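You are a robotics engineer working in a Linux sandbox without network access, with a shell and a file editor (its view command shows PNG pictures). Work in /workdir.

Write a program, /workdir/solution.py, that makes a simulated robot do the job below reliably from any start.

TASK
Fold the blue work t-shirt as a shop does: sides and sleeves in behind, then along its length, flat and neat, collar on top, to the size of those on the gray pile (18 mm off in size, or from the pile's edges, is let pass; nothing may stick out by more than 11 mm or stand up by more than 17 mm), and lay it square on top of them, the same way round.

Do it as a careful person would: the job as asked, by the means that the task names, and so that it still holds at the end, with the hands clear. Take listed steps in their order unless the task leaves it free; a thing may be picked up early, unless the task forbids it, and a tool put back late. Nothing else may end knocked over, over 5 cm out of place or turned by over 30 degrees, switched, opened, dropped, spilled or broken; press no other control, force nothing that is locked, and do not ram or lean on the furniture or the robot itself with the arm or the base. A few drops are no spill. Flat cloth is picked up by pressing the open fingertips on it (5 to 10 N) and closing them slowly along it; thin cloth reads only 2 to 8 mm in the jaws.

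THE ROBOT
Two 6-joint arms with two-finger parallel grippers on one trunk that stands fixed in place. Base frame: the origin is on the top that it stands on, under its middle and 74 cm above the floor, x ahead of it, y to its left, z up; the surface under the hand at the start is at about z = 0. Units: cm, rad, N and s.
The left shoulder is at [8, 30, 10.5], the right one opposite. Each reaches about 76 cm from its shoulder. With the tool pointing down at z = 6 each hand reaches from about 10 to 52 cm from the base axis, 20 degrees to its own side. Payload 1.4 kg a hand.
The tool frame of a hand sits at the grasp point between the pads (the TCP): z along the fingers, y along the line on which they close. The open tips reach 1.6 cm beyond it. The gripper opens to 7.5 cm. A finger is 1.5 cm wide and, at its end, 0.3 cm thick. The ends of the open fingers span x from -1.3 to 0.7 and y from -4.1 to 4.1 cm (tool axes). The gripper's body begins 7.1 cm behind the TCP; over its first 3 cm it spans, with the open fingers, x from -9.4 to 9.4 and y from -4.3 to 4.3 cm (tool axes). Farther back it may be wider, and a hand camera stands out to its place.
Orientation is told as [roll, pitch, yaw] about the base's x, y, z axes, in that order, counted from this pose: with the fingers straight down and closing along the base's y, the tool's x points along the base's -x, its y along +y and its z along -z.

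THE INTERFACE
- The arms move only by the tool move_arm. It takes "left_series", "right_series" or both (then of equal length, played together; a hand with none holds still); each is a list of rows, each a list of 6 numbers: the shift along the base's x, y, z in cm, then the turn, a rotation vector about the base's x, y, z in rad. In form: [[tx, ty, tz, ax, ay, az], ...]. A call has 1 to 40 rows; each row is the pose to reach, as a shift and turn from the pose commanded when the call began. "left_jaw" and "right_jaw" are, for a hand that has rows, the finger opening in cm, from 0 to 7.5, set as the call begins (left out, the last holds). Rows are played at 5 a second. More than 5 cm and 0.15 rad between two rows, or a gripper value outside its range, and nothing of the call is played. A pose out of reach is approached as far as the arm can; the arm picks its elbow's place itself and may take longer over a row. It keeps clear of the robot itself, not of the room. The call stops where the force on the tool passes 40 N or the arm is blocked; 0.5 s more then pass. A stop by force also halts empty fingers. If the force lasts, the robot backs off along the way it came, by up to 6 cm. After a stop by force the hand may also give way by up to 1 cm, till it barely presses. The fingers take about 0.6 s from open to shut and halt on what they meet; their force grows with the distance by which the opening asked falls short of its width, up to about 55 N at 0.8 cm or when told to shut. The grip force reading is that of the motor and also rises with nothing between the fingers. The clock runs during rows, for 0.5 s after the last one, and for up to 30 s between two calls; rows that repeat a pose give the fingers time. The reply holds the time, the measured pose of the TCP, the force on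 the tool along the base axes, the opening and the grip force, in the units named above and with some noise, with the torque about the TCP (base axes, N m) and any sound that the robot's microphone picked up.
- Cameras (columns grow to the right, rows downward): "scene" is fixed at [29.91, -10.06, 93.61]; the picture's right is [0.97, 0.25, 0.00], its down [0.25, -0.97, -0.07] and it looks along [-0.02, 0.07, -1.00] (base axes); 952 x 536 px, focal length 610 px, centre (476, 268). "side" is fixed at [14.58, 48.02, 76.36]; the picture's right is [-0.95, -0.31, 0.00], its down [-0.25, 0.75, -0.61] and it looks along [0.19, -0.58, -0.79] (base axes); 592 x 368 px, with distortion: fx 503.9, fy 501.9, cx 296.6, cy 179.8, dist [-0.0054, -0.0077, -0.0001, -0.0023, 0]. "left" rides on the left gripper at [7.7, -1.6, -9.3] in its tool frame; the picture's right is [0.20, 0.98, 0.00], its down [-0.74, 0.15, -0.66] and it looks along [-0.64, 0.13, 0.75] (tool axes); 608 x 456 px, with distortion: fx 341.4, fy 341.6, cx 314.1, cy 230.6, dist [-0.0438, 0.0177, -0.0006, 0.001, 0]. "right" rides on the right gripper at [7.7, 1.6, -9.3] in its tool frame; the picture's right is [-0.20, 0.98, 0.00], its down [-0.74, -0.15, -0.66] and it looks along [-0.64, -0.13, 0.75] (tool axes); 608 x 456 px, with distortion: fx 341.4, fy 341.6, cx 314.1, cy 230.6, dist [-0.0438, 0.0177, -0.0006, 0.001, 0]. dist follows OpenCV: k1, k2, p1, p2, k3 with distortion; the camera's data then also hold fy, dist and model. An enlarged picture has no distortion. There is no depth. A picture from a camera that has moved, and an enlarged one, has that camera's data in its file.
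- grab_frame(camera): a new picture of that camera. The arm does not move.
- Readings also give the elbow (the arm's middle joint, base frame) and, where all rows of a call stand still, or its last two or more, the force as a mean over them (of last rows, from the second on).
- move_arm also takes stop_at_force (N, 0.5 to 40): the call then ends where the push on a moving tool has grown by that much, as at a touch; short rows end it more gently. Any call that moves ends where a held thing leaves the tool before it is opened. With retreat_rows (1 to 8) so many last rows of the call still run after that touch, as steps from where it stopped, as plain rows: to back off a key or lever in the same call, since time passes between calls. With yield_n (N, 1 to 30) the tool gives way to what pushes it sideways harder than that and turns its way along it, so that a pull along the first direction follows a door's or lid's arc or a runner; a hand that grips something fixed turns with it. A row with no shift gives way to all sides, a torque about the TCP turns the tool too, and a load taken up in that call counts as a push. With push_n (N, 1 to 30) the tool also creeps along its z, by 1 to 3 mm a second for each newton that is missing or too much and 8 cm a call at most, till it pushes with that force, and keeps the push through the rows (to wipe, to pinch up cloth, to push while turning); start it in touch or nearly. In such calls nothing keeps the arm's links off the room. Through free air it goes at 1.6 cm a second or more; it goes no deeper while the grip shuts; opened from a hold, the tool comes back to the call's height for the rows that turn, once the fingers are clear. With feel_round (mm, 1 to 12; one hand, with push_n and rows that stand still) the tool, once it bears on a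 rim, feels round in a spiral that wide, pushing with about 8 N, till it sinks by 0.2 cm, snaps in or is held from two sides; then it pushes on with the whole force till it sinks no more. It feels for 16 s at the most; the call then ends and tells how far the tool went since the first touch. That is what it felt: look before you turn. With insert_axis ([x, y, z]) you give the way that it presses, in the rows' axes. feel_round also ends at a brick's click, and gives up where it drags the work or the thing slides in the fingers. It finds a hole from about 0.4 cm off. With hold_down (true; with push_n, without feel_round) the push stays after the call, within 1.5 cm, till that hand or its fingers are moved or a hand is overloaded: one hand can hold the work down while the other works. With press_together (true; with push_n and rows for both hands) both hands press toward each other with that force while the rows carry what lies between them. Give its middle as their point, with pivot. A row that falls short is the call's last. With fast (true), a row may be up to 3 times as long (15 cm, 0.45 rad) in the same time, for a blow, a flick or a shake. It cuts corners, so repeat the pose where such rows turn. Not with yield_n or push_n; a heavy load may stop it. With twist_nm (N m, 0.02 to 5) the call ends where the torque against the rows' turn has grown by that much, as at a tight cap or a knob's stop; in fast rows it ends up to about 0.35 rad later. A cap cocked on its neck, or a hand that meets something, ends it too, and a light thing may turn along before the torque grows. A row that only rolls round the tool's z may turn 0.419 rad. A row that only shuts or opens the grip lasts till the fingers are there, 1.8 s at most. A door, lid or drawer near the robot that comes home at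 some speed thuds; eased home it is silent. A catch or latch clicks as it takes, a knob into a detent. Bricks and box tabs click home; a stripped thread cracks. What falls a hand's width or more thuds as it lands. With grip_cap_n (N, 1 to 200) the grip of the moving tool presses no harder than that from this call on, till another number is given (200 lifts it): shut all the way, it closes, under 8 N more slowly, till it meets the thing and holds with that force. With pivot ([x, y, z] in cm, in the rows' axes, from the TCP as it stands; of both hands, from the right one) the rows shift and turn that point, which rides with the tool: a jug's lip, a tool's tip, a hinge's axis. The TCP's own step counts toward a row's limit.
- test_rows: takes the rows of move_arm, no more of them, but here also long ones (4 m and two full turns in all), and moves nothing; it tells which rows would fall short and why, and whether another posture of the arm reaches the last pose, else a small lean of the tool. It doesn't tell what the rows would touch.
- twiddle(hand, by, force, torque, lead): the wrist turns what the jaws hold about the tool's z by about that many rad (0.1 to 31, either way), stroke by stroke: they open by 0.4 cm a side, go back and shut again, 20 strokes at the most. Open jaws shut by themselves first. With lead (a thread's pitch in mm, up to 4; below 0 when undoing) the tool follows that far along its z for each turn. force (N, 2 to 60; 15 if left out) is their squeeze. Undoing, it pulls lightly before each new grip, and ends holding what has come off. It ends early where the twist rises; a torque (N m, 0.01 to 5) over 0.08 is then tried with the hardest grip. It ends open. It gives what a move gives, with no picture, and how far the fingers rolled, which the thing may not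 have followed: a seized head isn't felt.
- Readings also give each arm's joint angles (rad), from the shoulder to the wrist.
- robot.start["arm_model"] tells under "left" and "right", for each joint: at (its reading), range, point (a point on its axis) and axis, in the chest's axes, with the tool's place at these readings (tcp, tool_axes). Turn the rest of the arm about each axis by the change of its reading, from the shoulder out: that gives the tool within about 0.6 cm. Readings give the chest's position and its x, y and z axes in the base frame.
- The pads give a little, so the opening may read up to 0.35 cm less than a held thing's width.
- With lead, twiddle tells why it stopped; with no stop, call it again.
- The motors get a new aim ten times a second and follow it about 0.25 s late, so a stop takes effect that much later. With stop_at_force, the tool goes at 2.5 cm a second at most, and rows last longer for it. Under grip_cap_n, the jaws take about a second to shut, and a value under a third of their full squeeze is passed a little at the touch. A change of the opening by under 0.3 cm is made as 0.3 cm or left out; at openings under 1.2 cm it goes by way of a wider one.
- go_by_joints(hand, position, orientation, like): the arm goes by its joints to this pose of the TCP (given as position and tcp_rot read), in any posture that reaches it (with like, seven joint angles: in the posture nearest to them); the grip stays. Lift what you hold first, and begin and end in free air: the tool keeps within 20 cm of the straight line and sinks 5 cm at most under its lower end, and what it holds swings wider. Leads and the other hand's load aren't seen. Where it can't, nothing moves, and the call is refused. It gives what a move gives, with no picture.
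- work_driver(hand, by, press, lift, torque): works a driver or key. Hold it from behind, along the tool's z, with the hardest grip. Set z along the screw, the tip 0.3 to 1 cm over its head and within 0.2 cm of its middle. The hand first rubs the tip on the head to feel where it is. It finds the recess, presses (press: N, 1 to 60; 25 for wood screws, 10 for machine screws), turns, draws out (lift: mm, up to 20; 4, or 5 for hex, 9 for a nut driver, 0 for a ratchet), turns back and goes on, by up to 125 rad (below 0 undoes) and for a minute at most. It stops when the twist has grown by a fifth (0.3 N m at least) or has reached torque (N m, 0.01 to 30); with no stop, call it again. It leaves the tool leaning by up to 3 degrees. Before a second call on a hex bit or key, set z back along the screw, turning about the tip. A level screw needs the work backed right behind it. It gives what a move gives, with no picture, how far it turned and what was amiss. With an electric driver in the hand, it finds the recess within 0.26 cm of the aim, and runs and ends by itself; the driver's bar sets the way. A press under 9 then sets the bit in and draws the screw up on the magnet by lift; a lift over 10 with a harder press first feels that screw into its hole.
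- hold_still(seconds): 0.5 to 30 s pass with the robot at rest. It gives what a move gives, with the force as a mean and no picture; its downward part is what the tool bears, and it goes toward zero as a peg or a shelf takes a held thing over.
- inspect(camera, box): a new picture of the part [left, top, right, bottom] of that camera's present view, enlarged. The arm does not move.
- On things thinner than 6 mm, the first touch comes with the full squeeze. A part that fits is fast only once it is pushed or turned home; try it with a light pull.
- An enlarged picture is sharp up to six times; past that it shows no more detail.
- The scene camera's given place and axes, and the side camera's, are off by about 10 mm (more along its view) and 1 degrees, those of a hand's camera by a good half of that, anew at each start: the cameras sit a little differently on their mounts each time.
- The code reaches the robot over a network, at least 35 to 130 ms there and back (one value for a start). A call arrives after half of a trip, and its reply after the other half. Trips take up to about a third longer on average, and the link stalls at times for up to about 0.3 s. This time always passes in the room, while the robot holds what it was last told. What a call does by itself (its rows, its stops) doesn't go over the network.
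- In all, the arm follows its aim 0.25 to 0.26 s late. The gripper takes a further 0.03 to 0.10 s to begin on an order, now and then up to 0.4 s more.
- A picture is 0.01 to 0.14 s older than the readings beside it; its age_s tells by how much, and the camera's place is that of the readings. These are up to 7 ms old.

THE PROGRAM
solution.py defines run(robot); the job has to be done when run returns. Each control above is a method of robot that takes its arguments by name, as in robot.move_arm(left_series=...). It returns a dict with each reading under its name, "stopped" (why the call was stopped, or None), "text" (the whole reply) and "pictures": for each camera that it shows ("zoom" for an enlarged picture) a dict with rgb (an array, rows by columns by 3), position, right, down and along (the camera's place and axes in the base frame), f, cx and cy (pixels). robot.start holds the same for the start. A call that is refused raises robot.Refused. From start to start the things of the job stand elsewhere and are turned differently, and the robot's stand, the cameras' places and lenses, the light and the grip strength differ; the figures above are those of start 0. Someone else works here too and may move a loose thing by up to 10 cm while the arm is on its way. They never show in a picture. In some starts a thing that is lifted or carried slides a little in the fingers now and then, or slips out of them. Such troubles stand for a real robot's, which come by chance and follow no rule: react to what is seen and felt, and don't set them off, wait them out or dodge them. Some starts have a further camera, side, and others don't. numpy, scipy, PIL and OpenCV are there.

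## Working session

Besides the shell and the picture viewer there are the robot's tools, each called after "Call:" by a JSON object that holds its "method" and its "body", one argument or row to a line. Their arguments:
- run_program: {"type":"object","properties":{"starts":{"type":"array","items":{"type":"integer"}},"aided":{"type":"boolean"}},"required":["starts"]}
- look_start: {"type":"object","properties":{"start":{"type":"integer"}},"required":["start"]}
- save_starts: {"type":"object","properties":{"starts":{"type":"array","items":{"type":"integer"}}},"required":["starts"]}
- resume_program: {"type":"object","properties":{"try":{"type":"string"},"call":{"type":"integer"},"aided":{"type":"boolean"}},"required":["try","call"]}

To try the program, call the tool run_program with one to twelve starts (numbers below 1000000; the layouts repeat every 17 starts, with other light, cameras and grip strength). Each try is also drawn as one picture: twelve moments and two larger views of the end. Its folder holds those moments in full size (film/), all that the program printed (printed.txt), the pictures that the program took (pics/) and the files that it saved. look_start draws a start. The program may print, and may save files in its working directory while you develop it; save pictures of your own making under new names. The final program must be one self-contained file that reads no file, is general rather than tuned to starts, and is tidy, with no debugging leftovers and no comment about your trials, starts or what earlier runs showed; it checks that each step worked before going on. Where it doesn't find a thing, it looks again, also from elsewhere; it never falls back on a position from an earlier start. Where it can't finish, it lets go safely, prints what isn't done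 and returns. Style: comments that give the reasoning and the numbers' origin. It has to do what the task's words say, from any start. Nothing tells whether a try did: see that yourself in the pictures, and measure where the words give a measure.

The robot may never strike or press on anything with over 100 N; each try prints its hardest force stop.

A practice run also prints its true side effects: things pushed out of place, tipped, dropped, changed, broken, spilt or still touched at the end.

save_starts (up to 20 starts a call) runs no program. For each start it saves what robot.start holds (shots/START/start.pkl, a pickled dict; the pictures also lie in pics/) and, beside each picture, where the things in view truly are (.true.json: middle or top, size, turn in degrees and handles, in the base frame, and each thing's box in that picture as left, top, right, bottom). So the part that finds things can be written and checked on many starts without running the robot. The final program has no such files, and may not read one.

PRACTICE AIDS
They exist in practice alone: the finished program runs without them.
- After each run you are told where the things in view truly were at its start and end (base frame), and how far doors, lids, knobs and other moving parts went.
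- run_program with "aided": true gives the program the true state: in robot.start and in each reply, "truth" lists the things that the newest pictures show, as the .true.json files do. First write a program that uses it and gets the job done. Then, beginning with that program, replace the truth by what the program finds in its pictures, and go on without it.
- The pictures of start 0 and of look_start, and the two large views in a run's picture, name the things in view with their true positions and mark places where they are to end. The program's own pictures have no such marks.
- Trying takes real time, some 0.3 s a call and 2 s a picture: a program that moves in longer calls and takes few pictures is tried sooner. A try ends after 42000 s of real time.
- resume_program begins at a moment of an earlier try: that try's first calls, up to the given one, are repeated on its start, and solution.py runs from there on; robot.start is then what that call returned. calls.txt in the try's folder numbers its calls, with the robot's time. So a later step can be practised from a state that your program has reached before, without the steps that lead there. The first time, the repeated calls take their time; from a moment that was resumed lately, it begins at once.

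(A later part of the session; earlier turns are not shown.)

```bash
cd /workdir; cat dev/crop.py; cat dev/off.py; for n in 0 1 3 4 5 6 7 8 9 10 14 15; do echo "== $n"; grep -E "^(pile|SEEK|gears|ASIDE|package|DRAG|JUDGE|MOVED)|PILE|!!" runs/026_start$n/log.txt | cut -c1-170; done
```

```text
# crop.py out cols run:tag ...
exec(open('/workdir/dev/off.py').read())
def crop(run,tag,h=18,s=10):
    v=view2(run,tag,'scene')
    if v is None or not [t for t in v.truth if 'blue' in t['name']]: return np.zeros((2*h*s,2*h*s,3),np.uint8)
    t=tblue(v.truth); c=np.array(t['centre'][:2]); g=np.arange(-h,h,1/s); X,Y=np.meshgrid(-g,-g,indexing='ij'); P=np.stack([X+c[0],Y+c[1]],-1)
    q=pix(v,P.reshape(-1,2),t['centre'][2]).reshape(len(g),len(g),2).astype(np.float32); im=cv2.remap(canvas(v),q[...,0],q[...,1],cv2.INTER_CUBIC)
    cv2.putText(im,f'{run} {tag} {t["top_z"]}',(3,14),0,.5,(0,0,255),1); return im
if __name__=='__main__':
    sheet([crop(f'{r}_start{n}',t) for a in sys.argv[3:] for r,ns,ts in [a.split(':')] for n in ns.split(',') for t in ts.split(',')],int(sys.argv[2]),min(360,1800//int(sys.argv[2])),sys.argv[1])
# offline harness for the perception in src/
import sys,json,glob,os,time,re,pickle
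exec(''.join(open(f).read() for f in sorted(glob.glob('/workdir/src/[123]_*.py'))))
np.set_printoptions(suppress=True,precision=2,linewidth=200)
def truth0(n): return sum([json.load(open(f))['things'] for f in sorted(glob.glob(f'/workdir/shots/{n}/pics/000_*.true.json'))],[])
def tblue(T): return [t for t in T if 'blue' in t['name']][0]
def tshirt(T):
    c=np.array(tblue(T)['own_corners'])[:,:2]; f=heading(c[0]-c[1])+np.pi/2; return np.r_[(c[0]+c[1])/2-48.15*unit(f),f]
def tpile(T):
    t=[t for t in T if 'gray' in t['name'] and t['centre'][2]>2]; return np.r_[t[0]['centre'][:2],rad(t[0]['yaw']-90)] if t else None
def mkview(p,o,cam):
    tips=[];tools=[];balls=[]
    for i,h in enumerate(HANDS):
        M=Rotation.from_euler('xyz',o[h+'_tcp_rot']); R=M.as_matrix()@DOWN; tip=np.array(o[h+'_position'])+TIP*R[:,2]; tips.append(tip); tools.append(R)
        balls.append(arm_shape(i,np.r_[tip,M.as_euler('ZXY')*[1,1,-1]],np.zeros(5))[1])
    if cam=='scene': v=View(p,balls)
    else: i=HANDS.index(cam); v=View(p,balls,i,tips[i],tools[i],o[cam+'_gripper_width'])
    v.truth=p.get('truth') or []; v.rgb=p['rgb']; v.tips=tips; return v
def view(run,tag,cam,cal=None):
    f=f'/workdir/runs/{run}/{tag}_{cam}'
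    if not os.path.exists(f+'.json'): return None
    p=json.load(open(f+'.json')); p['rgb']=cv2.imread(f+'.jpg')[...,::-1]; v=mkview(p,p['read'],cam)
    if cal is not None: v.correct(cal[1],cal[2])
    return v
def view0(n):
    o=pickle.load(open(f'/workdir/shots/{n}/start.pkl','rb')); return mkview(o['pictures']['scene'],o,'scene')
def diff(a,b): return None if a is None or b is None else np.r_[to_own(b,a[:2]),np.degrees(wrap(a[2]-b[2]))]
def pix(v,P,z):
    s=v.sights_to(np.asarray(P,float).reshape(-1,2),z); s=np.c_[np.clip(s[:,:2],-1.5,1.5),np.ones(len(s))]
    return cv2.projectPoints(s,np.zeros(3),np.zeros(3),v.lens,v.distortion)[0][:,0] if len(s) else np.zeros((0,2))
def canvas(v): return np.ascontiguousarray((255*(v.rgb[...,::-1]/255.)**.7).astype(np.uint8))
def dots(im,v,P,z,c,r=1):
    for q in pix(v,P,z): cv2.circle(im,(int(round(q[0])),int(round(q[1]))),r,c,-1)
def poly(im,v,P,z,c):
    P=np.asarray(P,float); P=np.vstack([np.linspace(a,b,6) for a,b in zip(P,np.roll(P,-1,0))]); cv2.polylines(im,[np.round(pix(v,P,z)*4).astype(np.int32)],True,c,1,cv2.LINE_AA,2)
def sheet(ims,cols,w,out='/tmp/m.png'):
    ims=[cv2.resize(i,(w,int(i.shape[0]*w/i.shape[1])),interpolation=cv2.INTER_AREA) for i in ims]; h=max(i.shape[0] for i in ims); ims=[np.pad(i,((0,h-i.shape[0]),(0,0),(0,0))) for i in ims]
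    while len(ims)%cols: ims.append(0*ims[0])
    cv2.imwrite(out,np.vstack([np.hstack(ims[i:i+cols]) for i in range(0,len(ims),cols)]))
def view2(d,tag,cam):
    f=f'{d}/{tag}_{cam}' if d.startswith('/') else f'/workdir/runs/{d}/{tag}_{cam}'
    if not os.path.exists(f+'.json'): return None
    p=json.load(open(f+'.json')); p['rgb']=cv2.imread(f+'.jpg')[...,::-1]; v=mkview(p,p['read'],'scene' if cam=='side' else cam); v.name=f.split('/')[-2][4:]+' '+tag
    return v if cam=='side' else v.correct(np.array(p['mounts']),np.array(p['slack']))
== 0
  PILE s01 [43.9, 37.5, 3.1] -10.0
  PILE s01 [43.0, 37.9, 1.0] -12.0
pile [43.38 38.48 -0.15]
pile [43.39 38.49 -0.15]
gears [array([ 5.51, -1.3 ])]
  PILE q02 [44.9, 26.6, 2.9] 28.0
  PILE q02 [44.2, 25.8, 1.0] 25.0
  PILE q03 [44.9, 26.6, 3.1] 28.0
pile [44.31 27.31  0.49]
ASIDE [44.43 26.14  0.54] [0.5  1.06] -2.8946860999087765 miss [ 0.2  -3.66  0.19 -3.04]
package [-28.48  -0.73] -0.6139575416207511 25.064867612120274 [23.61 18.65]
DRAG expected [-25.48   0.     0.  ] seen [-24.03  -0.14   0.4 ] 95 95
DRAG expected [-12   0   0] seen [-13.2    0.19  -0.5 ] 100 89
  PILE d05 [47.0, 27.3, 3.1] 24.0
  PILE d05 [45.6, 26.3, 1.0] 23.0
DRAG expected [-4.5  0.   0. ] seen [-5.41  0.31 -1.95] 106 100
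  PILE d06 [47.9, 27.7, 3.1] 23.0
  PILE d06 [46.3, 26.7, 1.0] 22.0
DRAG expected [-1.5  0.   0. ] seen [-1.76  0.64 -2.04] 105 81
DRAG expected [0 0 0] seen [-0.22  0.53 -2.62] 99 85
JUDGE [-13.39 -10.83] [11.93 12.83] -6.9 pile [44.31 27.31  0.49] [47.01 28.53  0.41]
gears [array([27.98, 11.99]), array([ 5.71, -0.67])]
  PILE f02 [46.0, 35.1, 3.1] -13.0
  PILE f02 [44.3, 35.8, 1.0] -14.0
== 1
  PILE s01 [43.7, 41.5, 3.1] 19.0
  PILE s01 [42.8, 40.2, 1.0] 16.0
pile [42.53 42.47  0.33]
pile [42.61 42.48  0.34]
gears [array([23.03,  2.29]), array([ 5.5 , -2.97])]
  PILE q02 [46.7, 35.5, 2.9] 41.0
  PILE q02 [46.4, 34.5, 1.0] 38.0
  PILE q03 [46.7, 35.5, 3.1] 41.0
pile [45.7  36.26  0.71]
ASIDE [45.8  35.66  0.76] [0.34 0.51] -2.9582223965880634 miss [-0.04 -2.76 -0.06 -1.92]
package [-28.48  -0.98] -0.13295111866297774 25.44126588358928 [24.71 18.9 ]
DRAG expected [-25.48   0.     0.  ] seen [-24.7    0.03  -0.4 ] 124 124
  PILE d04 [46.8, 35.6, 3.1] 40.0
DRAG expected [-12   0   0] seen [-12.74   0.92  -2.27] 129 119
  PILE d05 [47.2, 35.8, 3.1] 39.0
  PILE d05 [46.6, 34.7, 1.0] 37.0
DRAG expected [-4.5  0.   0. ] seen [-5.74  0.9  -0.57] 92 74
  PILE d06 [47.6, 36.0, 3.1] 38.0
  PILE d06 [46.8, 34.8, 1.0] 37.0
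DRAG expected [-1.5  0.   0. ] seen [-2.21  0.58 -1.07] 78 63
  PILE d07 [48.9, 36.5, 3.1] 34.0
  PILE d07 [47.4, 35.2, 1.0] 35.0
DRAG expected [0 0 0] seen [-0.5   0.38 -0.92] 76 61
JUDGE [-11.93 -10.76] [13.84 13.32] -8.5 pile [45.7  36.26  0.71] [45.91 37.61  0.76]
gears [array([ 7.67, -2.51])]
  PILE f02 [46.2, 39.9, 3.1] 15.0
  PILE f02 [44.1, 38.5, 1.0] 16.0
== 3
  PILE s01 [42.9, 24.5, 3.1] -14.0
  PILE s01 [42.0, 24.6, 1.0] -17.0
pile [42.9  25.15 -0.24]
pile [42.93 25.15 -0.25]
gears [array([ 5.31, -1.8 ])]
  PILE q02 [44.0, 9.1, 2.9] 35.0
  PILE q02 [43.5, 8.2, 1.0] 33.0
pile [43.95  9.4   0.6 ]
ASIDE [44.47  9.35  0.66] [-0.38  0.36] -3.342682735955904 miss [ 1.22 -2.83  1.21 -2.32]
  PILE q05 [43.6, 8.2, 1.0] 33.0
  PILE q05 [44.0, 9.1, 3.1] 35.0
package [-28.37  -0.7 ] -0.8183056065687574 25.64501399436184 [24.08 18.06]
DRAG expected [-25.37   0.     0.  ] seen [-24.19   0.02  -0.7 ] 112 112
DRAG expected [-12   0   0] seen [-12.73   0.33  -1.65] 114 105
  PILE d05 [45.0, 9.7, 3.1] 34.0
DRAG expected [-4.5  0.   0. ] seen [-4.38  0.21 -1.12] 115 96
DRAG expected [-1.5  0.   0. ] seen [-1.99  0.08 -1.29] 112 89
DRAG expected [0 0 0] seen [-0.72  0.26 -0.74] 107 88
JUDGE [-13.46 -10.44] [11.53 12.78] -0.8 pile [43.95  9.4   0.6 ] [43.63  8.84  0.61]
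gears [array([5.43, 0.5 ])]
  PILE f02 [44.0, 23.4, 3.1] -9.0
  PILE f02 [42.0, 24.1, 1.0] -10.0
== 4
  PILE s01 [45.8, 37.7, 3.1] -7.0
  PILE s01 [44.9, 38.1, 1.0] -10.0
pile [43.67 37.68 -0.11]
pile [43.67 37.68 -0.11]
gears [array([ 6.67, -0.08])]
  PILE q02 [45.7, 28.3, 2.9] 29.0
  PILE q02 [45.1, 27.4, 1.0] 26.0
  PILE q03 [45.8, 28.2, 3.1] 29.0
  PILE q03 [45.1, 27.4, 1.0] 27.0
pile [43.96 28.03  0.52]
ASIDE [44.98 25.96  0.55] [0.23 2.3 ] -1.7345818050637285 miss [-0.08 -3.97 -0.08 -3.98]
package [-28.71  -0.89] -0.4771449559806313 25.31963784379977 [23.63 18.6 ]
DRAG expected [-25.71   0.     0.  ] seen [-24.05   0.1   -0.78] 124 124
DRAG expected [-12   0   0] seen [-13.32   0.86  -3.59] 129 126
  PILE d05 [45.9, 28.3, 3.1] 29.0
  PILE d05 [45.2, 27.4, 1.0] 27.0
DRAG expected [-4.5  0.   0. ] seen [-5.51  0.75 -2.76] 128 106
DRAG expected [-1.5  0.   0. ] seen [-2.56  0.81 -3.  ] 94 83
DRAG expected [0 0 0] seen [-0.42  0.67 -3.2 ] 87 75
JUDGE [-13.19 -10.27] [12.28 13.3 ] -7.8 pile [43.96 28.03  0.52] [43.98 28.23  0.57]
gears [array([6.72, 0.78])]
  PILE f02 [45.1, 34.5, 3.1] 2.0
  PILE f02 [44.1, 34.0, 1.0] -1.0
== 5
  PILE s01 [41.1, 38.7, 3.1] 12.0
  PILE s01 [40.0, 37.4, 1.0] 9.0
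pile [40.95 38.79  0.21]
pile [40.95 38.8   0.2 ]
gears [array([ 4.77, -0.75])]
  PILE q02 [43.3, 31.0, 2.9] 38.0
  PILE q02 [42.9, 30.0, 1.0] 35.0
  PILE q03 [43.3, 30.9, 3.1] 38.0
  PILE q03 [43.0, 30.0, 1.0] 36.0
pile [43.4  30.96  0.65]
ASIDE [43.86 30.53  0.69] [-0.08  0.62] -2.4364937959088686 miss [ 0.15 -2.58  0.15 -2.49]
== 6
  PILE s01 [37.7, 22.2, 3.1] -21.0
  PILE s01 [36.7, 21.9, 1.0] -24.0
pile [37.37 21.47 -0.37]
pile [37.37 21.48 -0.37]
gears [array([4.89, 0.22])]
  PILE q02 [37.2, 5.4, 2.9] 36.0
  PILE q02 [36.8, 4.5, 1.0] 33.0
pile [37.05  4.7   0.61]
ASIDE [38.19  3.39  0.68] [-0.06  1.74] -3.7733286073320866 miss [ 1.95 -6.34  1.7  -3.17]
  PILE q05 [37.3, 5.3, 3.1] 36.0
package [-28.31  -1.06] 9.391693700169556 24.9040199752189 [23.32 17.12]
DRAG expected [-25.31   0.     0.  ] seen [-24.33  -0.3    0.11] 97 92
DRAG expected [-12   0   0] seen [-13.95   1.03  -1.44] 112 97
  PILE d05 [38.9, 5.7, 3.1] 31.0
  PILE d05 [37.6, 4.8, 1.0] 32.0
DRAG expected [-4.5  0.   0. ] seen [-5.16  0.82 -2.44] 122 103
  PILE d06 [40.3, 6.2, 3.1] 28.0
  PILE d06 [38.5, 5.2, 1.0] 30.0
DRAG expected [-1.5  0.   0. ] seen [-1.93  0.69 -2.66] 119 98
  PILE d07 [41.1, 6.4, 3.1] 26.0
  PILE d07 [38.9, 5.4, 1.0] 29.0
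DRAG expected [0 0 0] seen [-0.63  0.53 -2.89] 114 90
JUDGE [-12.82 -10.47] [12.56 12.12] -3.9 pile [37.05  4.7   0.61] [40.67  5.46  0.45]
gears [array([30.01, -4.22]), array([5.48, 1.41])]
  PILE f02 [37.2, 18.2, 1.0] -18.0
  PILE f02 [39.5, 17.0, 3.1] -21.0
== 7
  PILE s01 [44.1, 41.0, 3.1] 19.0
  PILE s01 [43.2, 39.7, 1.0] 16.0
pile [43.48 40.83  0.32]
pile [43.44 40.72  0.35]
gears [array([ 5.43, -0.58])]
  PILE q02 [46.1, 35.3, 2.9] 39.0
  PILE q02 [45.7, 34.4, 1.0] 37.0
  PILE q03 [46.1, 35.3, 3.1] 39.0
pile [45.6  35.15  0.68]
ASIDE [46.35 34.45  0.74] [-0.09  1.02] -3.212956941081768 miss [ 0.16 -4.14  0.12 -2.98]
package [-28.55  -0.96] 0.033022680615828255 25.251531178065207 [21.99 17.18]
DRAG expected [-25.55   0.     0.  ] seen [-23.98  -0.12   1.9 ] 103 103
DRAG expected [-12   0   0] seen [-13.33   0.08   0.34] 103 88
  PILE d05 [47.0, 35.9, 3.1] 38.0
  PILE d05 [46.3, 34.7, 1.0] 36.0
DRAG expected [-4.5  0.   0. ] seen [-5.31 -0.   -1.24] 82 75
  PILE d06 [48.0, 36.5, 3.1] 37.0
  PILE d06 [47.0, 35.3, 1.0] 36.0
DRAG expected [-1.5  0.   0. ] seen [-2.1  -0.12 -1.16] 76 70
DRAG expected [0 0 0] seen [-0.39  0.02 -1.16] 73 64
JUDGE [-12.78 -10.7 ] [11.52 10.52] -0.3 pile [45.6  35.15  0.68] [47.06 36.44  0.6 ]
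  PILE f01 [44.0, 39.0, 1.0] 16.0
  PILE f01 [45.6, 40.4, 3.1] 18.0
  PILE f02 [45.6, 40.5, 3.1] 18.0
  PILE f02 [44.0, 39.1, 1.0] 16.0
== 8
  PILE s01 [44.6, 41.4, 3.1] 28.0
  PILE s01 [44.0, 40.6, 1.0] 26.0
pile [44.52 40.91  0.5 ]
pile [44.51 40.9   0.5 ]
gears [array([5.35, 0.04])]
  PILE q02 [45.9, 37.7, 2.9] 42.0
  PILE q02 [45.7, 36.7, 1.0] 40.0
  PILE q03 [45.9, 37.7, 3.1] 43.0
pile [45.84 36.97  0.75]
ASIDE [47.03 36.54  0.77] [-0.55  1.14] -1.5167667852130111 miss [ 0.2  -3.14  0.2  -3.03]
package [-28.53  -0.86] -0.17308021484481378 25.4733613608576 [22.   18.22]
DRAG expected [-25.53   0.     0.  ] seen [-24.88  -0.3    0.33] 103 103
DRAG expected [-12   0   0] seen [-12.79  -0.14  -0.38] 106 106
DRAG expected [-4.5  0.   0. ] seen [-4.62 -0.15  0.83] 107 101
DRAG expected [-1.5  0.   0. ] seen [-2.4  -0.18  0.67] 106 100
DRAG expected [0 0 0] seen [-0.28 -0.14  0.9 ] 91 83
JUDGE [-12.66 -11.25] [12.07 10.65] 1.1 pile [45.84 36.97  0.75] [46.15 37.16  0.73]
gears [array([6.3 , 0.57])]
  PILE f02 [45.4, 39.6, 3.1] 36.0
  PILE f02 [44.9, 38.7, 1.0] 33.0
== 9
  PILE s01 [39.1, 40.1, 3.1] -6.0
  PILE s01 [38.1, 40.4, 1.0] -9.0
pile [39.2  40.23 -0.1 ]
pile [39.21 40.24 -0.1 ]
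gears [array([ 4.47, -0.71])]
  PILE q02 [41.9, 25.3, 2.9] 42.0
  PILE q02 [41.7, 24.3, 1.0] 40.0
  PILE q03 [42.0, 25.2, 3.1] 43.0
  PILE q03 [41.8, 24.3, 1.0] 40.0
pile [42.08 25.16  0.74]
ASIDE [42.66 25.33  0.77] [-0.53  0.28] -1.9319783315664303 miss [ 1.18 -2.77  1.16 -1.96]
package [-28.17  -0.77] 0.47047738428403046 25.63254113414717 [24.07 18.07]
DRAG expected [-25.17   0.     0.  ] seen [-23.5    0.03  -0.35] 88 86
  PILE d04 [42.6, 25.6, 3.1] 42.0
  PILE d04 [42.0, 24.4, 1.0] 40.0
DRAG expected [-12   0   0] seen [-12.99   0.16  -2.24] 94 88
  PILE d05 [43.5, 26.3, 3.1] 42.0
  PILE d05 [42.7, 25.0, 1.0] 40.0
DRAG expected [-4.5  0.   0. ] seen [-4.89  0.06 -1.01] 99 86
DRAG expected [-1.5  0.   0. ] seen [-2.19  0.17 -0.32] 103 92
  PILE d07 [43.5, 26.4, 3.1] 42.0
DRAG expected [0 0 0] seen [-0.71  0.16 -1.05] 105 91
JUDGE [-13.33 -11.3 ] [11.75 12.15] -3.6 pile [42.08 25.16  0.74] [43.45 26.34  0.71]
  PILE f01 [38.7, 39.7, 1.0] -4.0
  PILE f01 [40.3, 39.7, 3.1] -2.0
== 10
  PILE s01 [36.2, 38.5, 3.1] -22.0
  PILE s01 [35.1, 38.1, 1.0] -25.0
pile [36.95 38.3  -0.42]
pile [36.95 38.3  -0.42]
gears [array([4.2 , 0.06])]
  PILE q02 [39.1, 16.3, 2.9] 46.0
  PILE q02 [39.0, 15.4, 1.0] 43.0
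pile [39.44 15.54  0.77]
ASIDE [39.99 16.21  0.91] [-0.87  0.02] -7.8927870078442925 miss [ 3.14 -5.94  2.98 -3.36]
  PILE q04 [39.1, 16.3, 3.1] 46.0
  PILE q04 [39.0, 15.3, 1.0] 43.0
package [-27.99  -0.72] 0.17680887989063823 25.277629982010097 [23.19 17.36]
DRAG expected [-24.99   0.     0.  ] seen [-23.57  -0.12   0.86] 73 72
  PILE d04 [39.9, 16.9, 3.1] 45.0
  PILE d04 [39.1, 15.4, 1.0] 43.0
DRAG expected [-12   0   0] seen [-13.14   0.1   -1.36] 76 69
  PILE d05 [42.0, 18.5, 3.1] 43.0
  PILE d05 [40.3, 16.5, 1.0] 42.0
DRAG expected [-4.5  0.   0. ] seen [-5.81 -0.2  -1.12] 77 76
  PILE d05 [42.0, 18.6, 3.1] 43.0
  PILE d05 [40.4, 16.5, 1.0] 42.0
  PILE d06 [45.0, 21.0, 3.1] 39.0
  PILE d06 [43.1, 19.0, 1.0] 38.0
DRAG expected [-1.5  0.   0. ] seen [-1.96 -0.05 -1.6 ] 78 77
  PILE d06 [43.2, 19.0, 1.0] 38.0
  PILE d07 [46.1, 22.1, 3.1] 38.0
  PILE d07 [44.1, 20.1, 1.0] 37.0
DRAG expected [0 0 0] seen [-0.32  0.11 -1.52] 78 74
JUDGE [-12.37 -10.72] [11.66 10.38] 0.2 pile [39.44 15.54  0.77] [39.98 16.09  0.65]
gears [array([36.78,  0.31]), array([5.95, 0.69])]
  PILE f02 [42.1, 24.1, 1.0] 5.0
  PILE f02 [45.3, 25.2, 3.1] 6.0
== 14
  PILE s01 [46.9, 41.0, 3.1] -14.0
  PILE s01 [46.0, 41.2, 1.0] -16.0
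pile [45.94 41.03 -0.23]
pile [45.92 40.99 -0.22]
gears [array([ 5.67, -0.74])]
  PILE q02 [46.9, 28.6, 2.9] 28.0
  PILE q02 [46.3, 27.8, 1.0] 26.0
  PILE q03 [46.9, 28.6, 3.1] 28.0
pile [45.98 28.6   0.51]
ASIDE [46.59 27.44  0.54] [0.07 1.31] -1.964502617311398 miss [ 0.03 -3.04  0.03 -3.  ]
package [-28.64  -0.69] -0.8374636721223234 25.172002194476214 [23.09 17.37]
DRAG expected [-25.64   0.     0.  ] seen [-24.47   0.04   0.1 ] 108 105
DRAG expected [-12   0   0] seen [-13.23   0.46  -1.46] 113 100
  PILE d05 [48.2, 29.0, 3.1] 26.0
  PILE d05 [46.9, 28.0, 1.0] 25.0
DRAG expected [-4.5  0.   0. ] seen [-4.99  0.26 -2.18] 112 91
DRAG expected [-1.5  0.   0. ] seen [-2.18  0.38 -1.62] 108 103
DRAG expected [0 0 0] seen [-0.69  0.36 -2.3 ] 98 87
JUDGE [-12.87 -10.52] [11.29 11.22] -0.9 pile [45.98 28.6   0.51] [45.81 28.28  0.51]
gears [array([ 6.42, -1.09])]
  PILE f02 [47.2, 38.3, 3.1] -8.0
  PILE f02 [45.7, 38.9, 1.0] -10.0
== 15
  PILE s01 [47.3, 43.0, 3.1] -5.0
  PILE s01 [46.4, 43.1, 1.0] -8.0
pile [47.34 42.2  -0.1 ]
pile [47.35 42.19 -0.1 ]
gears [array([4.77, 0.33])]
  PILE q02 [47.8, 31.5, 2.9] 34.0
  PILE q02 [47.3, 30.6, 1.0] 32.0
  PILE q03 [47.8, 31.5, 3.1] 34.0
pile [47.86 30.52  0.56]
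ASIDE [49.11 29.93  0.6 ] [-0.7  1.2] -2.3429374638791534 miss [ 1.05 -3.61  1.05 -3.38]
package [-28.36  -0.74] -1.1147071252518144 26.167737230208928 [24.21 16.76]
DRAG expected [-25.36   0.     0.  ] seen [-23.14  -0.24   0.69] 113 113
DRAG expected [-12   0   0] seen [-13.3   -0.32   0.73] 114 114
  PILE d05 [48.3, 31.7, 3.1] 34.0
  PILE d05 [47.7, 30.8, 1.0] 32.0
DRAG expected [-4.5  0.   0. ] seen [-5.27 -0.34 -0.61] 88 81
DRAG expected [-1.5  0.   0. ] seen [-2.49 -0.37 -0.15] 85 76
DRAG expected [0 0 0] seen [-0.52 -0.12  0.66] 94 75
JUDGE [-13.09 -11.84] [12.6  11.85] 1.0 pile [47.86 30.52  0.56] [48.26 30.92  0.59]
gears [array([23.84,  6.66]), array([6.4 , 1.15])]
  PILE f02 [47.5, 39.7, 3.1] 6.0
  PILE f02 [46.1, 38.8, 1.0] 3.0
```

```bash
cd /workdir; ls runs/026_start0 | tr '\n' ' '; timeout 200 python3 dev/crop.py /tmp/m.png 6 026:0,1,3,4:d01,d04,d05,d07,e03,z01; timeout 200 python3 dev/crop.py /tmp/m2.png 6 026:6,7,8,9:d01,d04,d05,d07,e03,z01; timeout 200 python3 dev/crop.py /tmp/m3.png 6 026:10,14,15:d01,d04,d05,d07,e03,z01
```

```text
a01_scene.jpg a01_scene.json a02_scene.jpg a02_scene.json a03_scene.jpg a03_scene.json b01_scene.jpg b01_scene.json b02_scene.jpg b02_scene.json b03_scene.jpg b03_scene.json c01_scene.jpg c01_scene.json c02_scene.jpg c02_scene.json c03_scene.jpg c03_scene.json c04_scene.jpg c04_scene.json calls.txt d01_scene.jpg d01_scene.json d02_scene.jpg d02_scene.json d03_left.jpg d03_left.json d03_scene.jpg d03_scene.json d04_left.jpg d04_left.json d04_scene.jpg d04_scene.json d05_left.jpg d05_left.json d05_scene.jpg d05_scene.json d06_left.jpg d06_left.json d06_scene.jpg d06_scene.json d07_left.jpg d07_left.json d07_scene.jpg d07_scene.json e01_scene.jpg e01_scene.json e02_scene.jpg e02_scene.json e03_scene.jpg e03_scene.json e03_side.jpg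 e03_side.json f01_left.jpg f01_left.json f02_scene.jpg f02_scene.json f03_left.jpg f03_left.json film film.png g01_scene.jpg g01_scene.json g02_scene.jpg g02_scene.json g03_left.jpg g03_left.json g03_right.jpg g03_right.json g03_scene.jpg g03_scene.json g04_left.jpg g04_left.json g04_right.jpg g04_right.json g04_scene.jpg g04_scene.json log.txt p01_scene.jpg p01_scene.json p02_scene.jpg p02_scene.json p03_scene.jpg p03_scene.json p04_scene.jpg p04_scene.json pics printed.txt q01_left.jpg q01_left.json q02_scene.jpg q02_scene.json q03_scene.jpg q03_scene.json q04_scene.jpg q04_scene.json q05_scene.jpg q05_scene.json q06_scene.jpg q06_scene.json s01_scene.jpg s01_scene.json s02_left.jpg s02_left.json s02_right.jpg s02_right.json s02_scene.jpg s02_scene.json s03_left.jpg s03_left.json s03_right.jpg s03_right.json s03_scene.jpg s03_scene.json solution.py z01_scene.jpg z01_scene.json z01_side.jpg z01_side.json 
```

View /tmp/m.png

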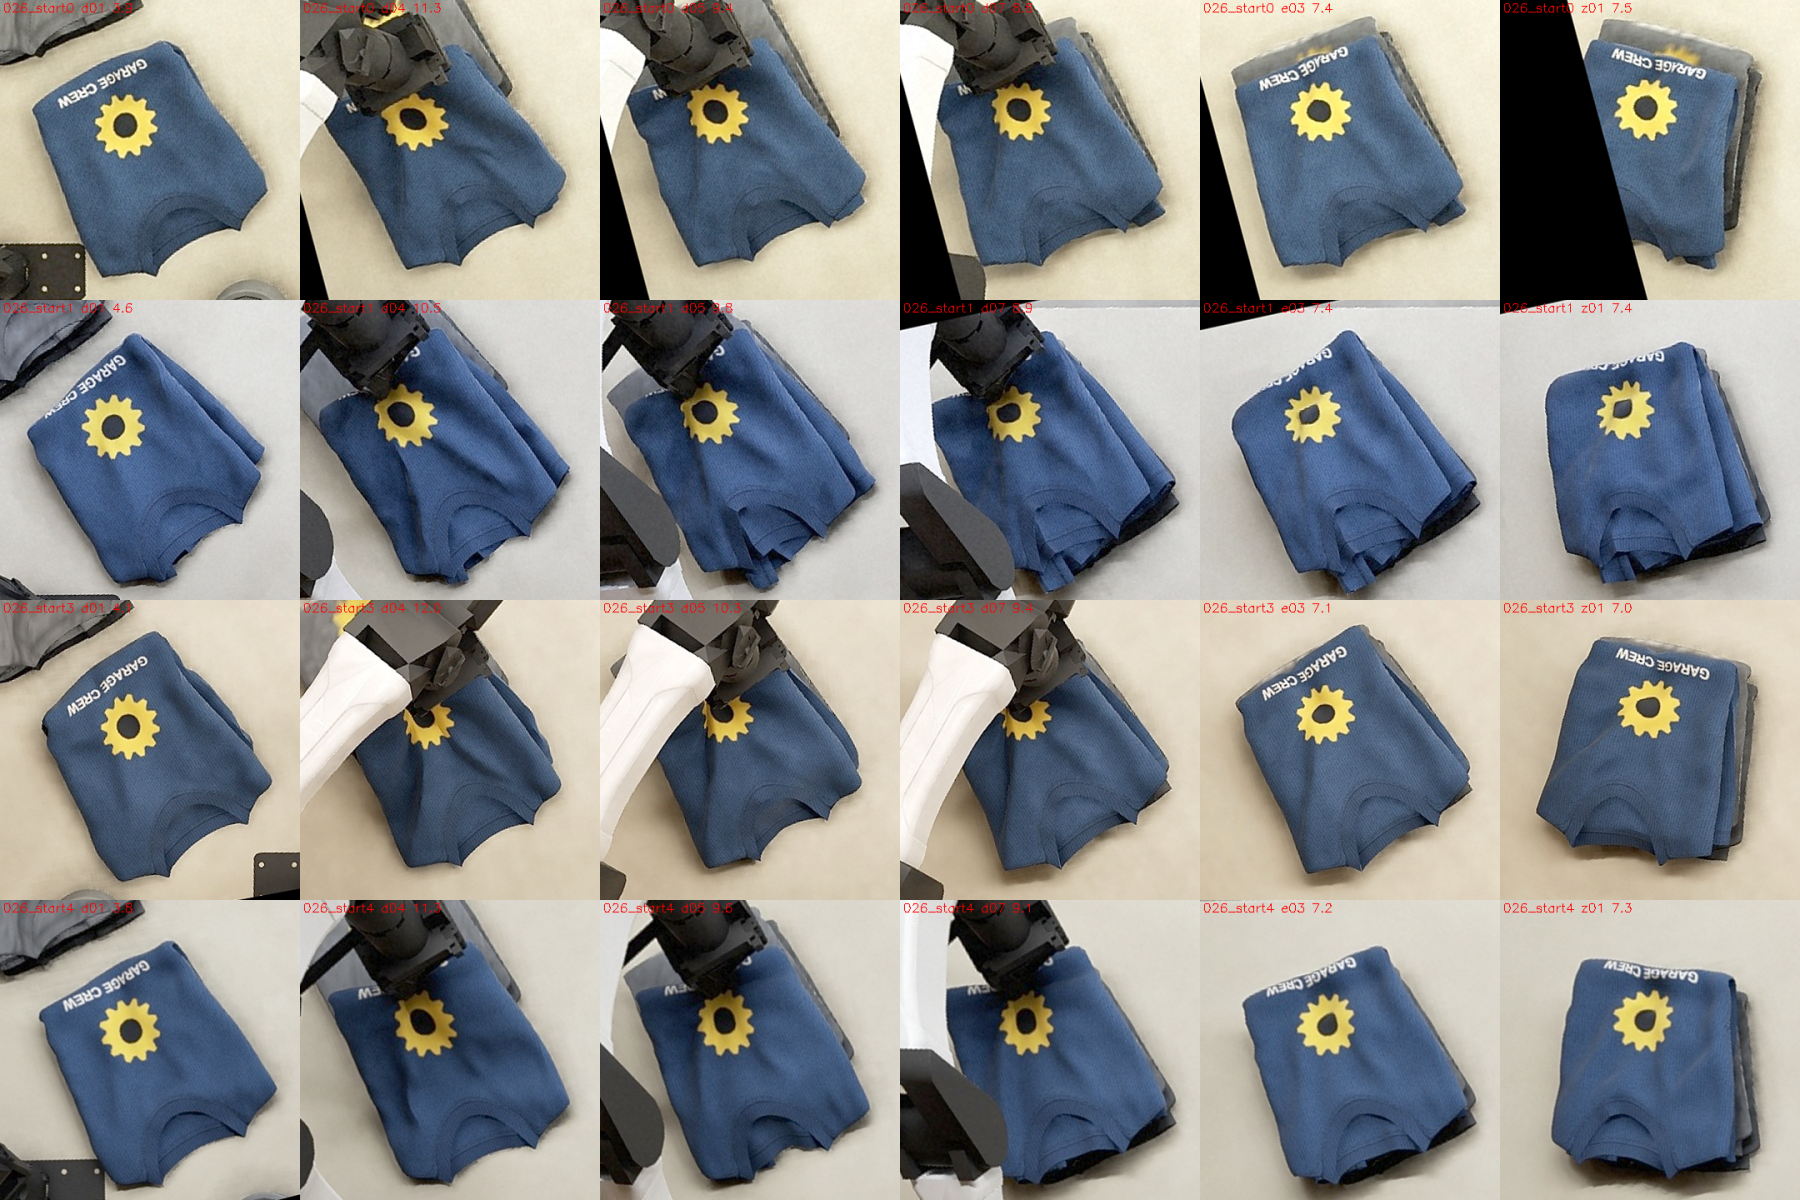

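View /tmp/m2.png

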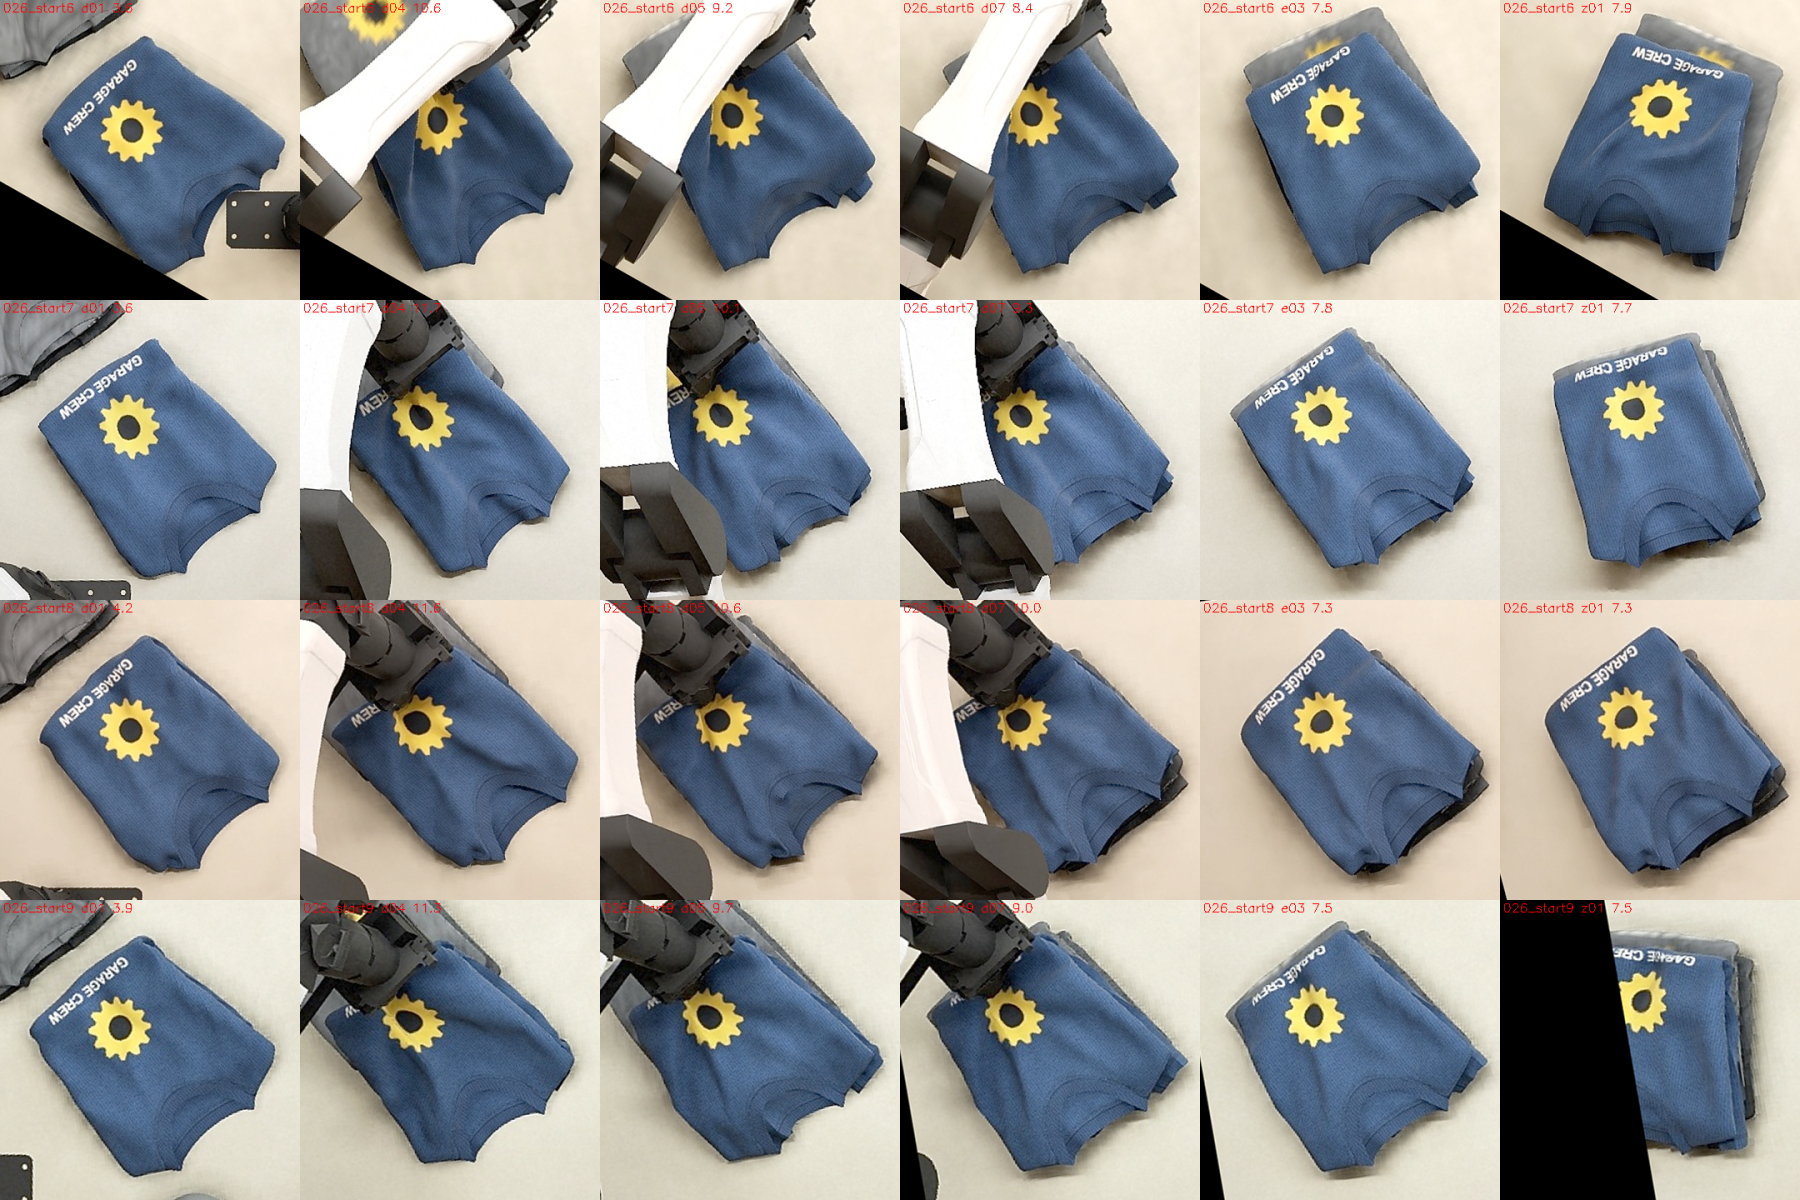

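View /tmp/m3.png

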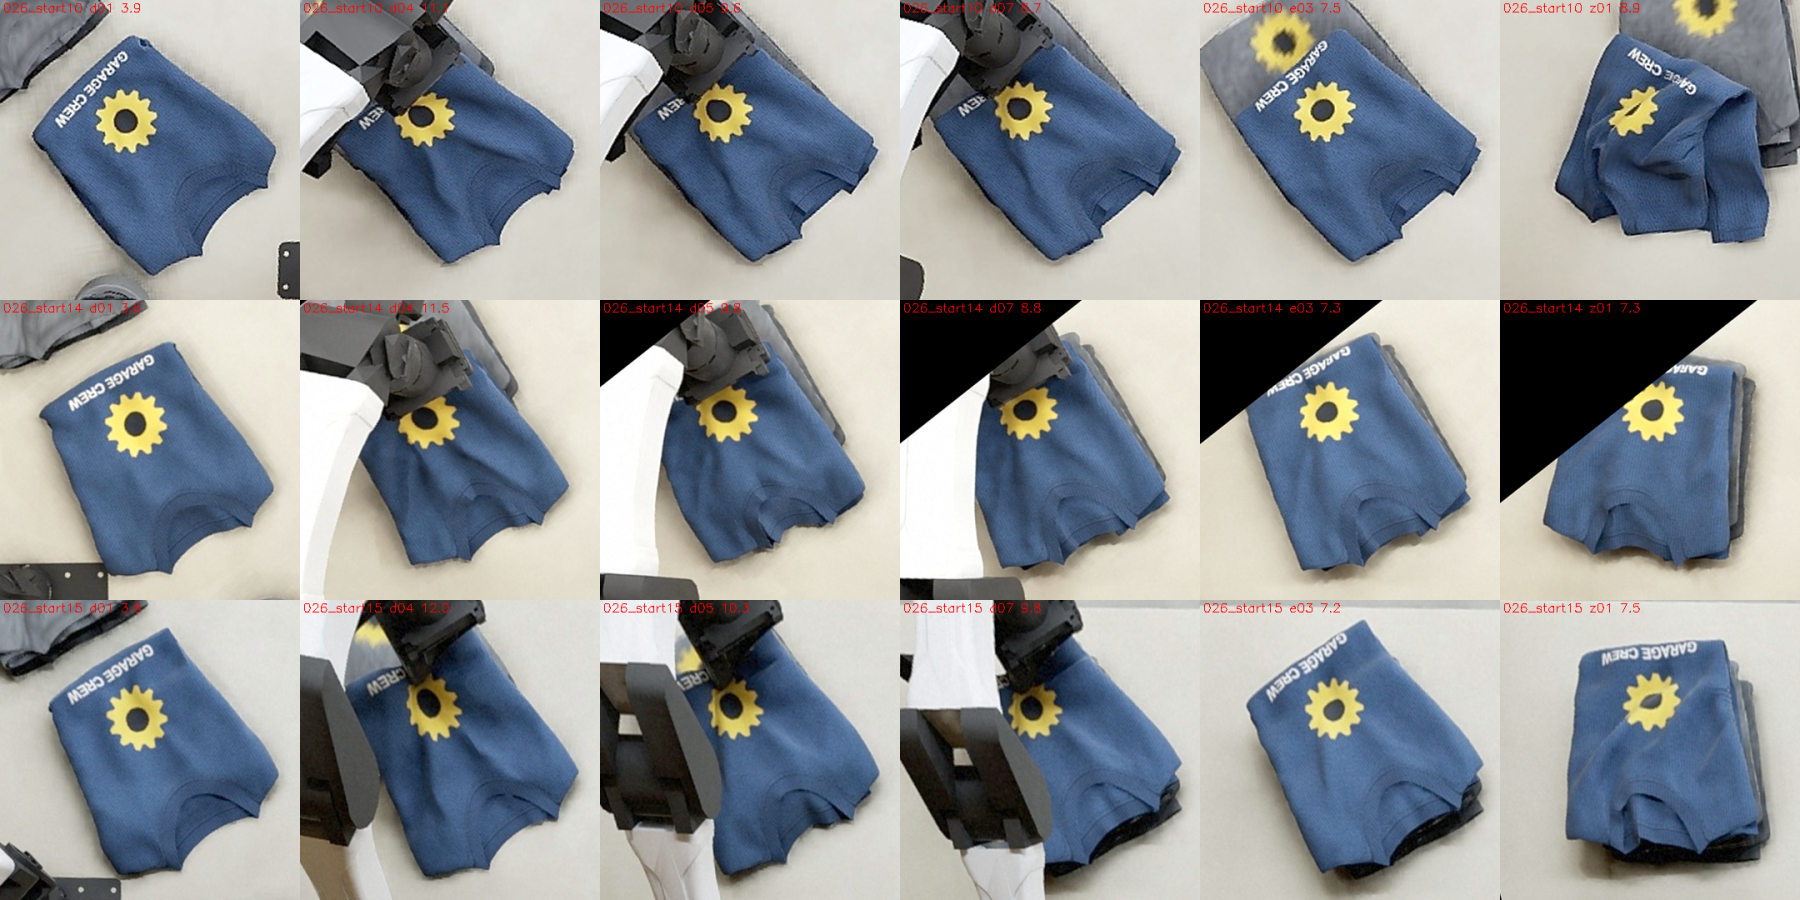

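```bash
cd /workdir; cat dev/pk.py; grep -h "TRUTH e03" runs/026_start{0,8}/log.txt; sed -n '/TRUTH d01/,/TRUTH e03/p' runs/026_start10/log.txt | grep -v TRUTH | cut -c1-200
```

```text
# pk.py RUN N... : package shape per stage, in the package's own frame
import re,sys,json,numpy as np
np.set_printoptions(suppress=True,precision=1,linewidth=200)
def unit(a): return np.array([np.cos(a),np.sin(a)])
def frame(a): return np.array([unit(a),unit(a+np.pi/2)])
def shape(t):
    C=np.array(t['corners'])[:,:2]; n=np.array(t['neck'][:2]); c=C.mean(0); f=np.arctan2(*(c-n)[::-1]); L=(C-c)@frame(f).T; M=np.sign(L)
    f+=np.arctan2((M[:,0]*L[:,1]-M[:,1]*L[:,0]).sum(),(M*L).sum()); F=frame(f); L=(C-n)@F.T; o=np.argsort(L[:,0]); sh=L[o[:2]]; fo=L[o[2:]]
    return c,f,sh[np.argsort(-sh[:,1])],fo[np.argsort(-fo[:,1])],(np.array(t['own_corners'])[:,:2]-n)@F.T
if __name__=='__main__':
  for n in sys.argv[3:]:
    for l in open(f'/workdir/runs/{sys.argv[1]}_start{n}/log.txt'):
        m=re.match(r'  TRUTH (\w+) \d+ (.*)',l)
        if m and re.match(sys.argv[2],m[1]):
            t=json.loads(m[2]); c,f,sh,fo,O=shape(t)
            print(n,m[1],c,round(np.degrees(f)),'sh',*sh,'fold',*fo,'hem',O[1],O[0],'sl %.1f'%(O[3,1]-O[2,1]),'top',t['top_z'])
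  TRUTH e03 130 {"centre": [44.2, 26.3, 5.1], "corners": [[58.0, 22.8, 5.7], [51.7, 38.8, 5.8], [30.4, 32.7, 6.8], [37.3, 12.2, 3.1]], "top_z": 7.4, "own_corners": [[35.5, 15.8, 1.5], [32.3, 31.4, 5.5], [40.7, 20.4, 5.5], [37.5, 26.1, 5.1]], "lies_open": 0.27, "neck": [34.3, 22.8, 2.8]}
  TRUTH e03 130 {"centre": [46.3, 37.4, 5.3], "corners": [[60.3, 38.7, 6.1], [48.2, 51.2, 4.3], [31.1, 37.3, 5.9], [46.2, 22.5, 6.2]], "top_z": 7.3, "own_corners": [[40.9, 26.0, 5.2], [34.1, 33.3, 4.8], [44.5, 31.2, 5.2], [40.2, 36.3, 4.9]], "lies_open": 0.27, "neck": [37.3, 29.4, 4.7]}
package [-27.99  -0.72] 0.17680887989063823 25.277629982010097 [23.19 17.36]
[97] d travel<approach<draw_up n=15 t=159.9 real=3380 
     left [27.68  3.01  4.55] [-45.  -0.   0.] err [-0.04 -0.13  0.55] F [0.2, 0.0, 1.1] w 6.03
     right [ 29.   -48.04  14.97] [10.  0.  0.] err [ 0.   -0.04 -0.03] F [-2.9, 3.2, -2.9] w 4.0
[99] d go<press<pinch n=3 t=161.1 real=3399 
     left [27.7   2.99  0.78] [-45.  -0.   0.] err [-0.01 -0.15  0.48] F [0.1, 0.0, 2.0] w 6.03
[100] d go<press<pinch n=1 t=161.9 real=3423 
     left [27.7   2.98  0.6 ] [-45.  -0.   0.] err [-0.02 -0.16  0.9 ] F [1.1, -0.5, 3.9] w 6.03
[101] d go<set_jaws<pinch n=1 t=164.3 real=3522 
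     left [27.5   2.82  0.64] [-45.  -1.   0.] err [-0.21 -0.32  0.94] F [-0.8, -0.4, 4.2] w 0.51
[102] d carry<draw_up<lay_on_pile n=6 t=166.1 real=3618 
     left [27.2   3.76  8.15] [-45.  -1.  -1.] err [-0.39 -0.23 -0.35] F [-0.4, 0.6, -2.7] w 0.48
     right [ 28.96 -48.03  12.04] [10.  0.  0.] err [-0.04 -0.03  0.04] F [1.8, -1.5, 1.7] w 4.0
DRAG expected [-24.99   0.     0.  ] seen [-23.57  -0.12   0.86] 73 72
[105] d carry<draw_up<lay_on_pile n=7 t=168.3 real=3720 
     left [35.68 11.91  8.43] [-46.  -1.  -0.] err [-0.21 -0.14 -0.07] F [-1.5, -0.2, -1.5] w 0.48
  PILE d04 [39.9, 16.9, 3.1] 45.0
  PILE d04 [39.1, 15.4, 1.0] 43.0
DRAG expected [-12   0   0] seen [-13.14   0.1   -1.36] 76 69
[108] d carry<draw_up<lay_on_pile n=6 t=170.2 real=3813 
     left [41.45 17.83  6.89] [-46.  -1.  -0.] err [-0.54 -0.33  0.19] F [-7.3, 1.6, -2.3] w 0.48
  PILE d05 [42.0, 18.5, 3.1] 43.0
  PILE d05 [40.3, 16.5, 1.0] 42.0
DRAG expected [-4.5  0.   0. ] seen [-5.81 -0.2  -1.12] 77 76
  PILE d05 [42.0, 18.6, 3.1] 43.0
  PILE d05 [40.4, 16.5, 1.0] 42.0
[111] d carry<draw_up<lay_on_pile n=3 t=171.8 real=3889 
     left [44.3  21.06  6.46] [-46.  -1.  -0.] err [-0.52 -0.39  0.16] F [-7.7, 0.2, -1.7] w 0.48
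  PILE d06 [45.0, 21.0, 3.1] 39.0
  PILE d06 [43.1, 19.0, 1.0] 38.0
DRAG expected [-1.5  0.   0. ] seen [-1.96 -0.05 -1.6 ] 78 77
  PILE d06 [43.2, 19.0, 1.0] 38.0
[114] d carry<draw_up<lay_on_pile n=1 t=172.8 real=3943 
     left [45.35 22.58  6.01] [-46.  -1.  -0.] err [-0.66 -0.45  0.01] F [-3.7, 0.5, -1.1] w 0.48
  PILE d07 [46.1, 22.1, 3.1] 38.0
  PILE d07 [44.1, 20.1, 1.0] 37.0
DRAG expected [0 0 0] seen [-0.32  0.11 -1.52] 78 74
[117] d draw_up<lay_on_pile<g n=3 t=174.2 real=4007 
     left [47.2  23.84  6.08] [-46.  -1.   0.] err [-0.03 -0.38  0.08] F [-4.5, 0.6, -1.0] w 4.49
[118] d draw_up<lay_on_pile<g n=3 t=175.4 real=4036 
     left [47.57 24.44 10.23] [-46.   2.   1.] err [-0.02 -0.13  0.23] F [-7.4, 1.4, -3.9] w 4.49
[120] e travel<smooth<lay_on_pile n=16 t=179.4 real=4046 
     left [42.78 24.24  9.37] [44.  0. -0.] err [ 0.04 -0.1  -0.13] F [2.1, 0.2, 0.9] w 7.47
[121] e go<press<smooth n=3 t=180.5 real=4072 
     left [42.92 24.38  4.95] [44. -0. -0.] err [0.18 0.04 0.45] F [4.4, -0.7, 5.7] w 7.47
[122] e go<press<smooth n=1 t=181.3 real=4103 
     left [42.9  24.38  4.93] [44. -1.  0.] err [0.16 0.04 0.98] F [4.5, -1.7, 7.1] w 7.47
[123] e smooth<lay_on_pile<g n=4 t=182.7 real=4150 
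     left [42.74 24.37 10.05] [44. -0. -0.] err [0.   0.03 0.05] F [-3.0, 0.0, -1.8] w 7.47
[125] e travel<smooth<lay_on_pile n=3 t=184.3 real=4156 
     left [48.23 18.83  9.71] [44. -1.  5.] err [-0.09  0.22  0.21] F [-8.1, 1.6, -3.6] w 7.47
[126] e go<press<smooth n=3 t=185.5 real=4183 
     left [48.23 18.59  5.01] [44. -0.  4.] err [-0.09 -0.02  0.51] F [6.1, -1.7, 5.5] w 7.47
[127] e go<press<smooth n=1 t=186.2 real=4221 
     left [48.19 18.57  4.92] [44. -1.  5.] err [-0.13 -0.04  1.08] F [2.9, -0.5, 6.0] w 7.47
[128] e smooth<lay_on_pile<g n=4 t=187.7 real=4288 
     left [48.41 18.54 10.35] [44. -1.  5.] err [ 0.09 -0.07  0.35] F [-4.3, 0.7, -2.9] w 7.47
[129] e travel<judge<g n=14 t=191.2 real=4299 
     left [17.01 56.83 13.94] [60. -0.  0.] err [ 0.01 -0.17 -0.06] F [-0.5, -1.4, -0.9] w 7.47
     right [ 27.11 -54.85  14.11] [-20.  -1.   1.] err [0.11 0.15 0.11] F [-1.8, 1.1, -1.4] w 4.0
```

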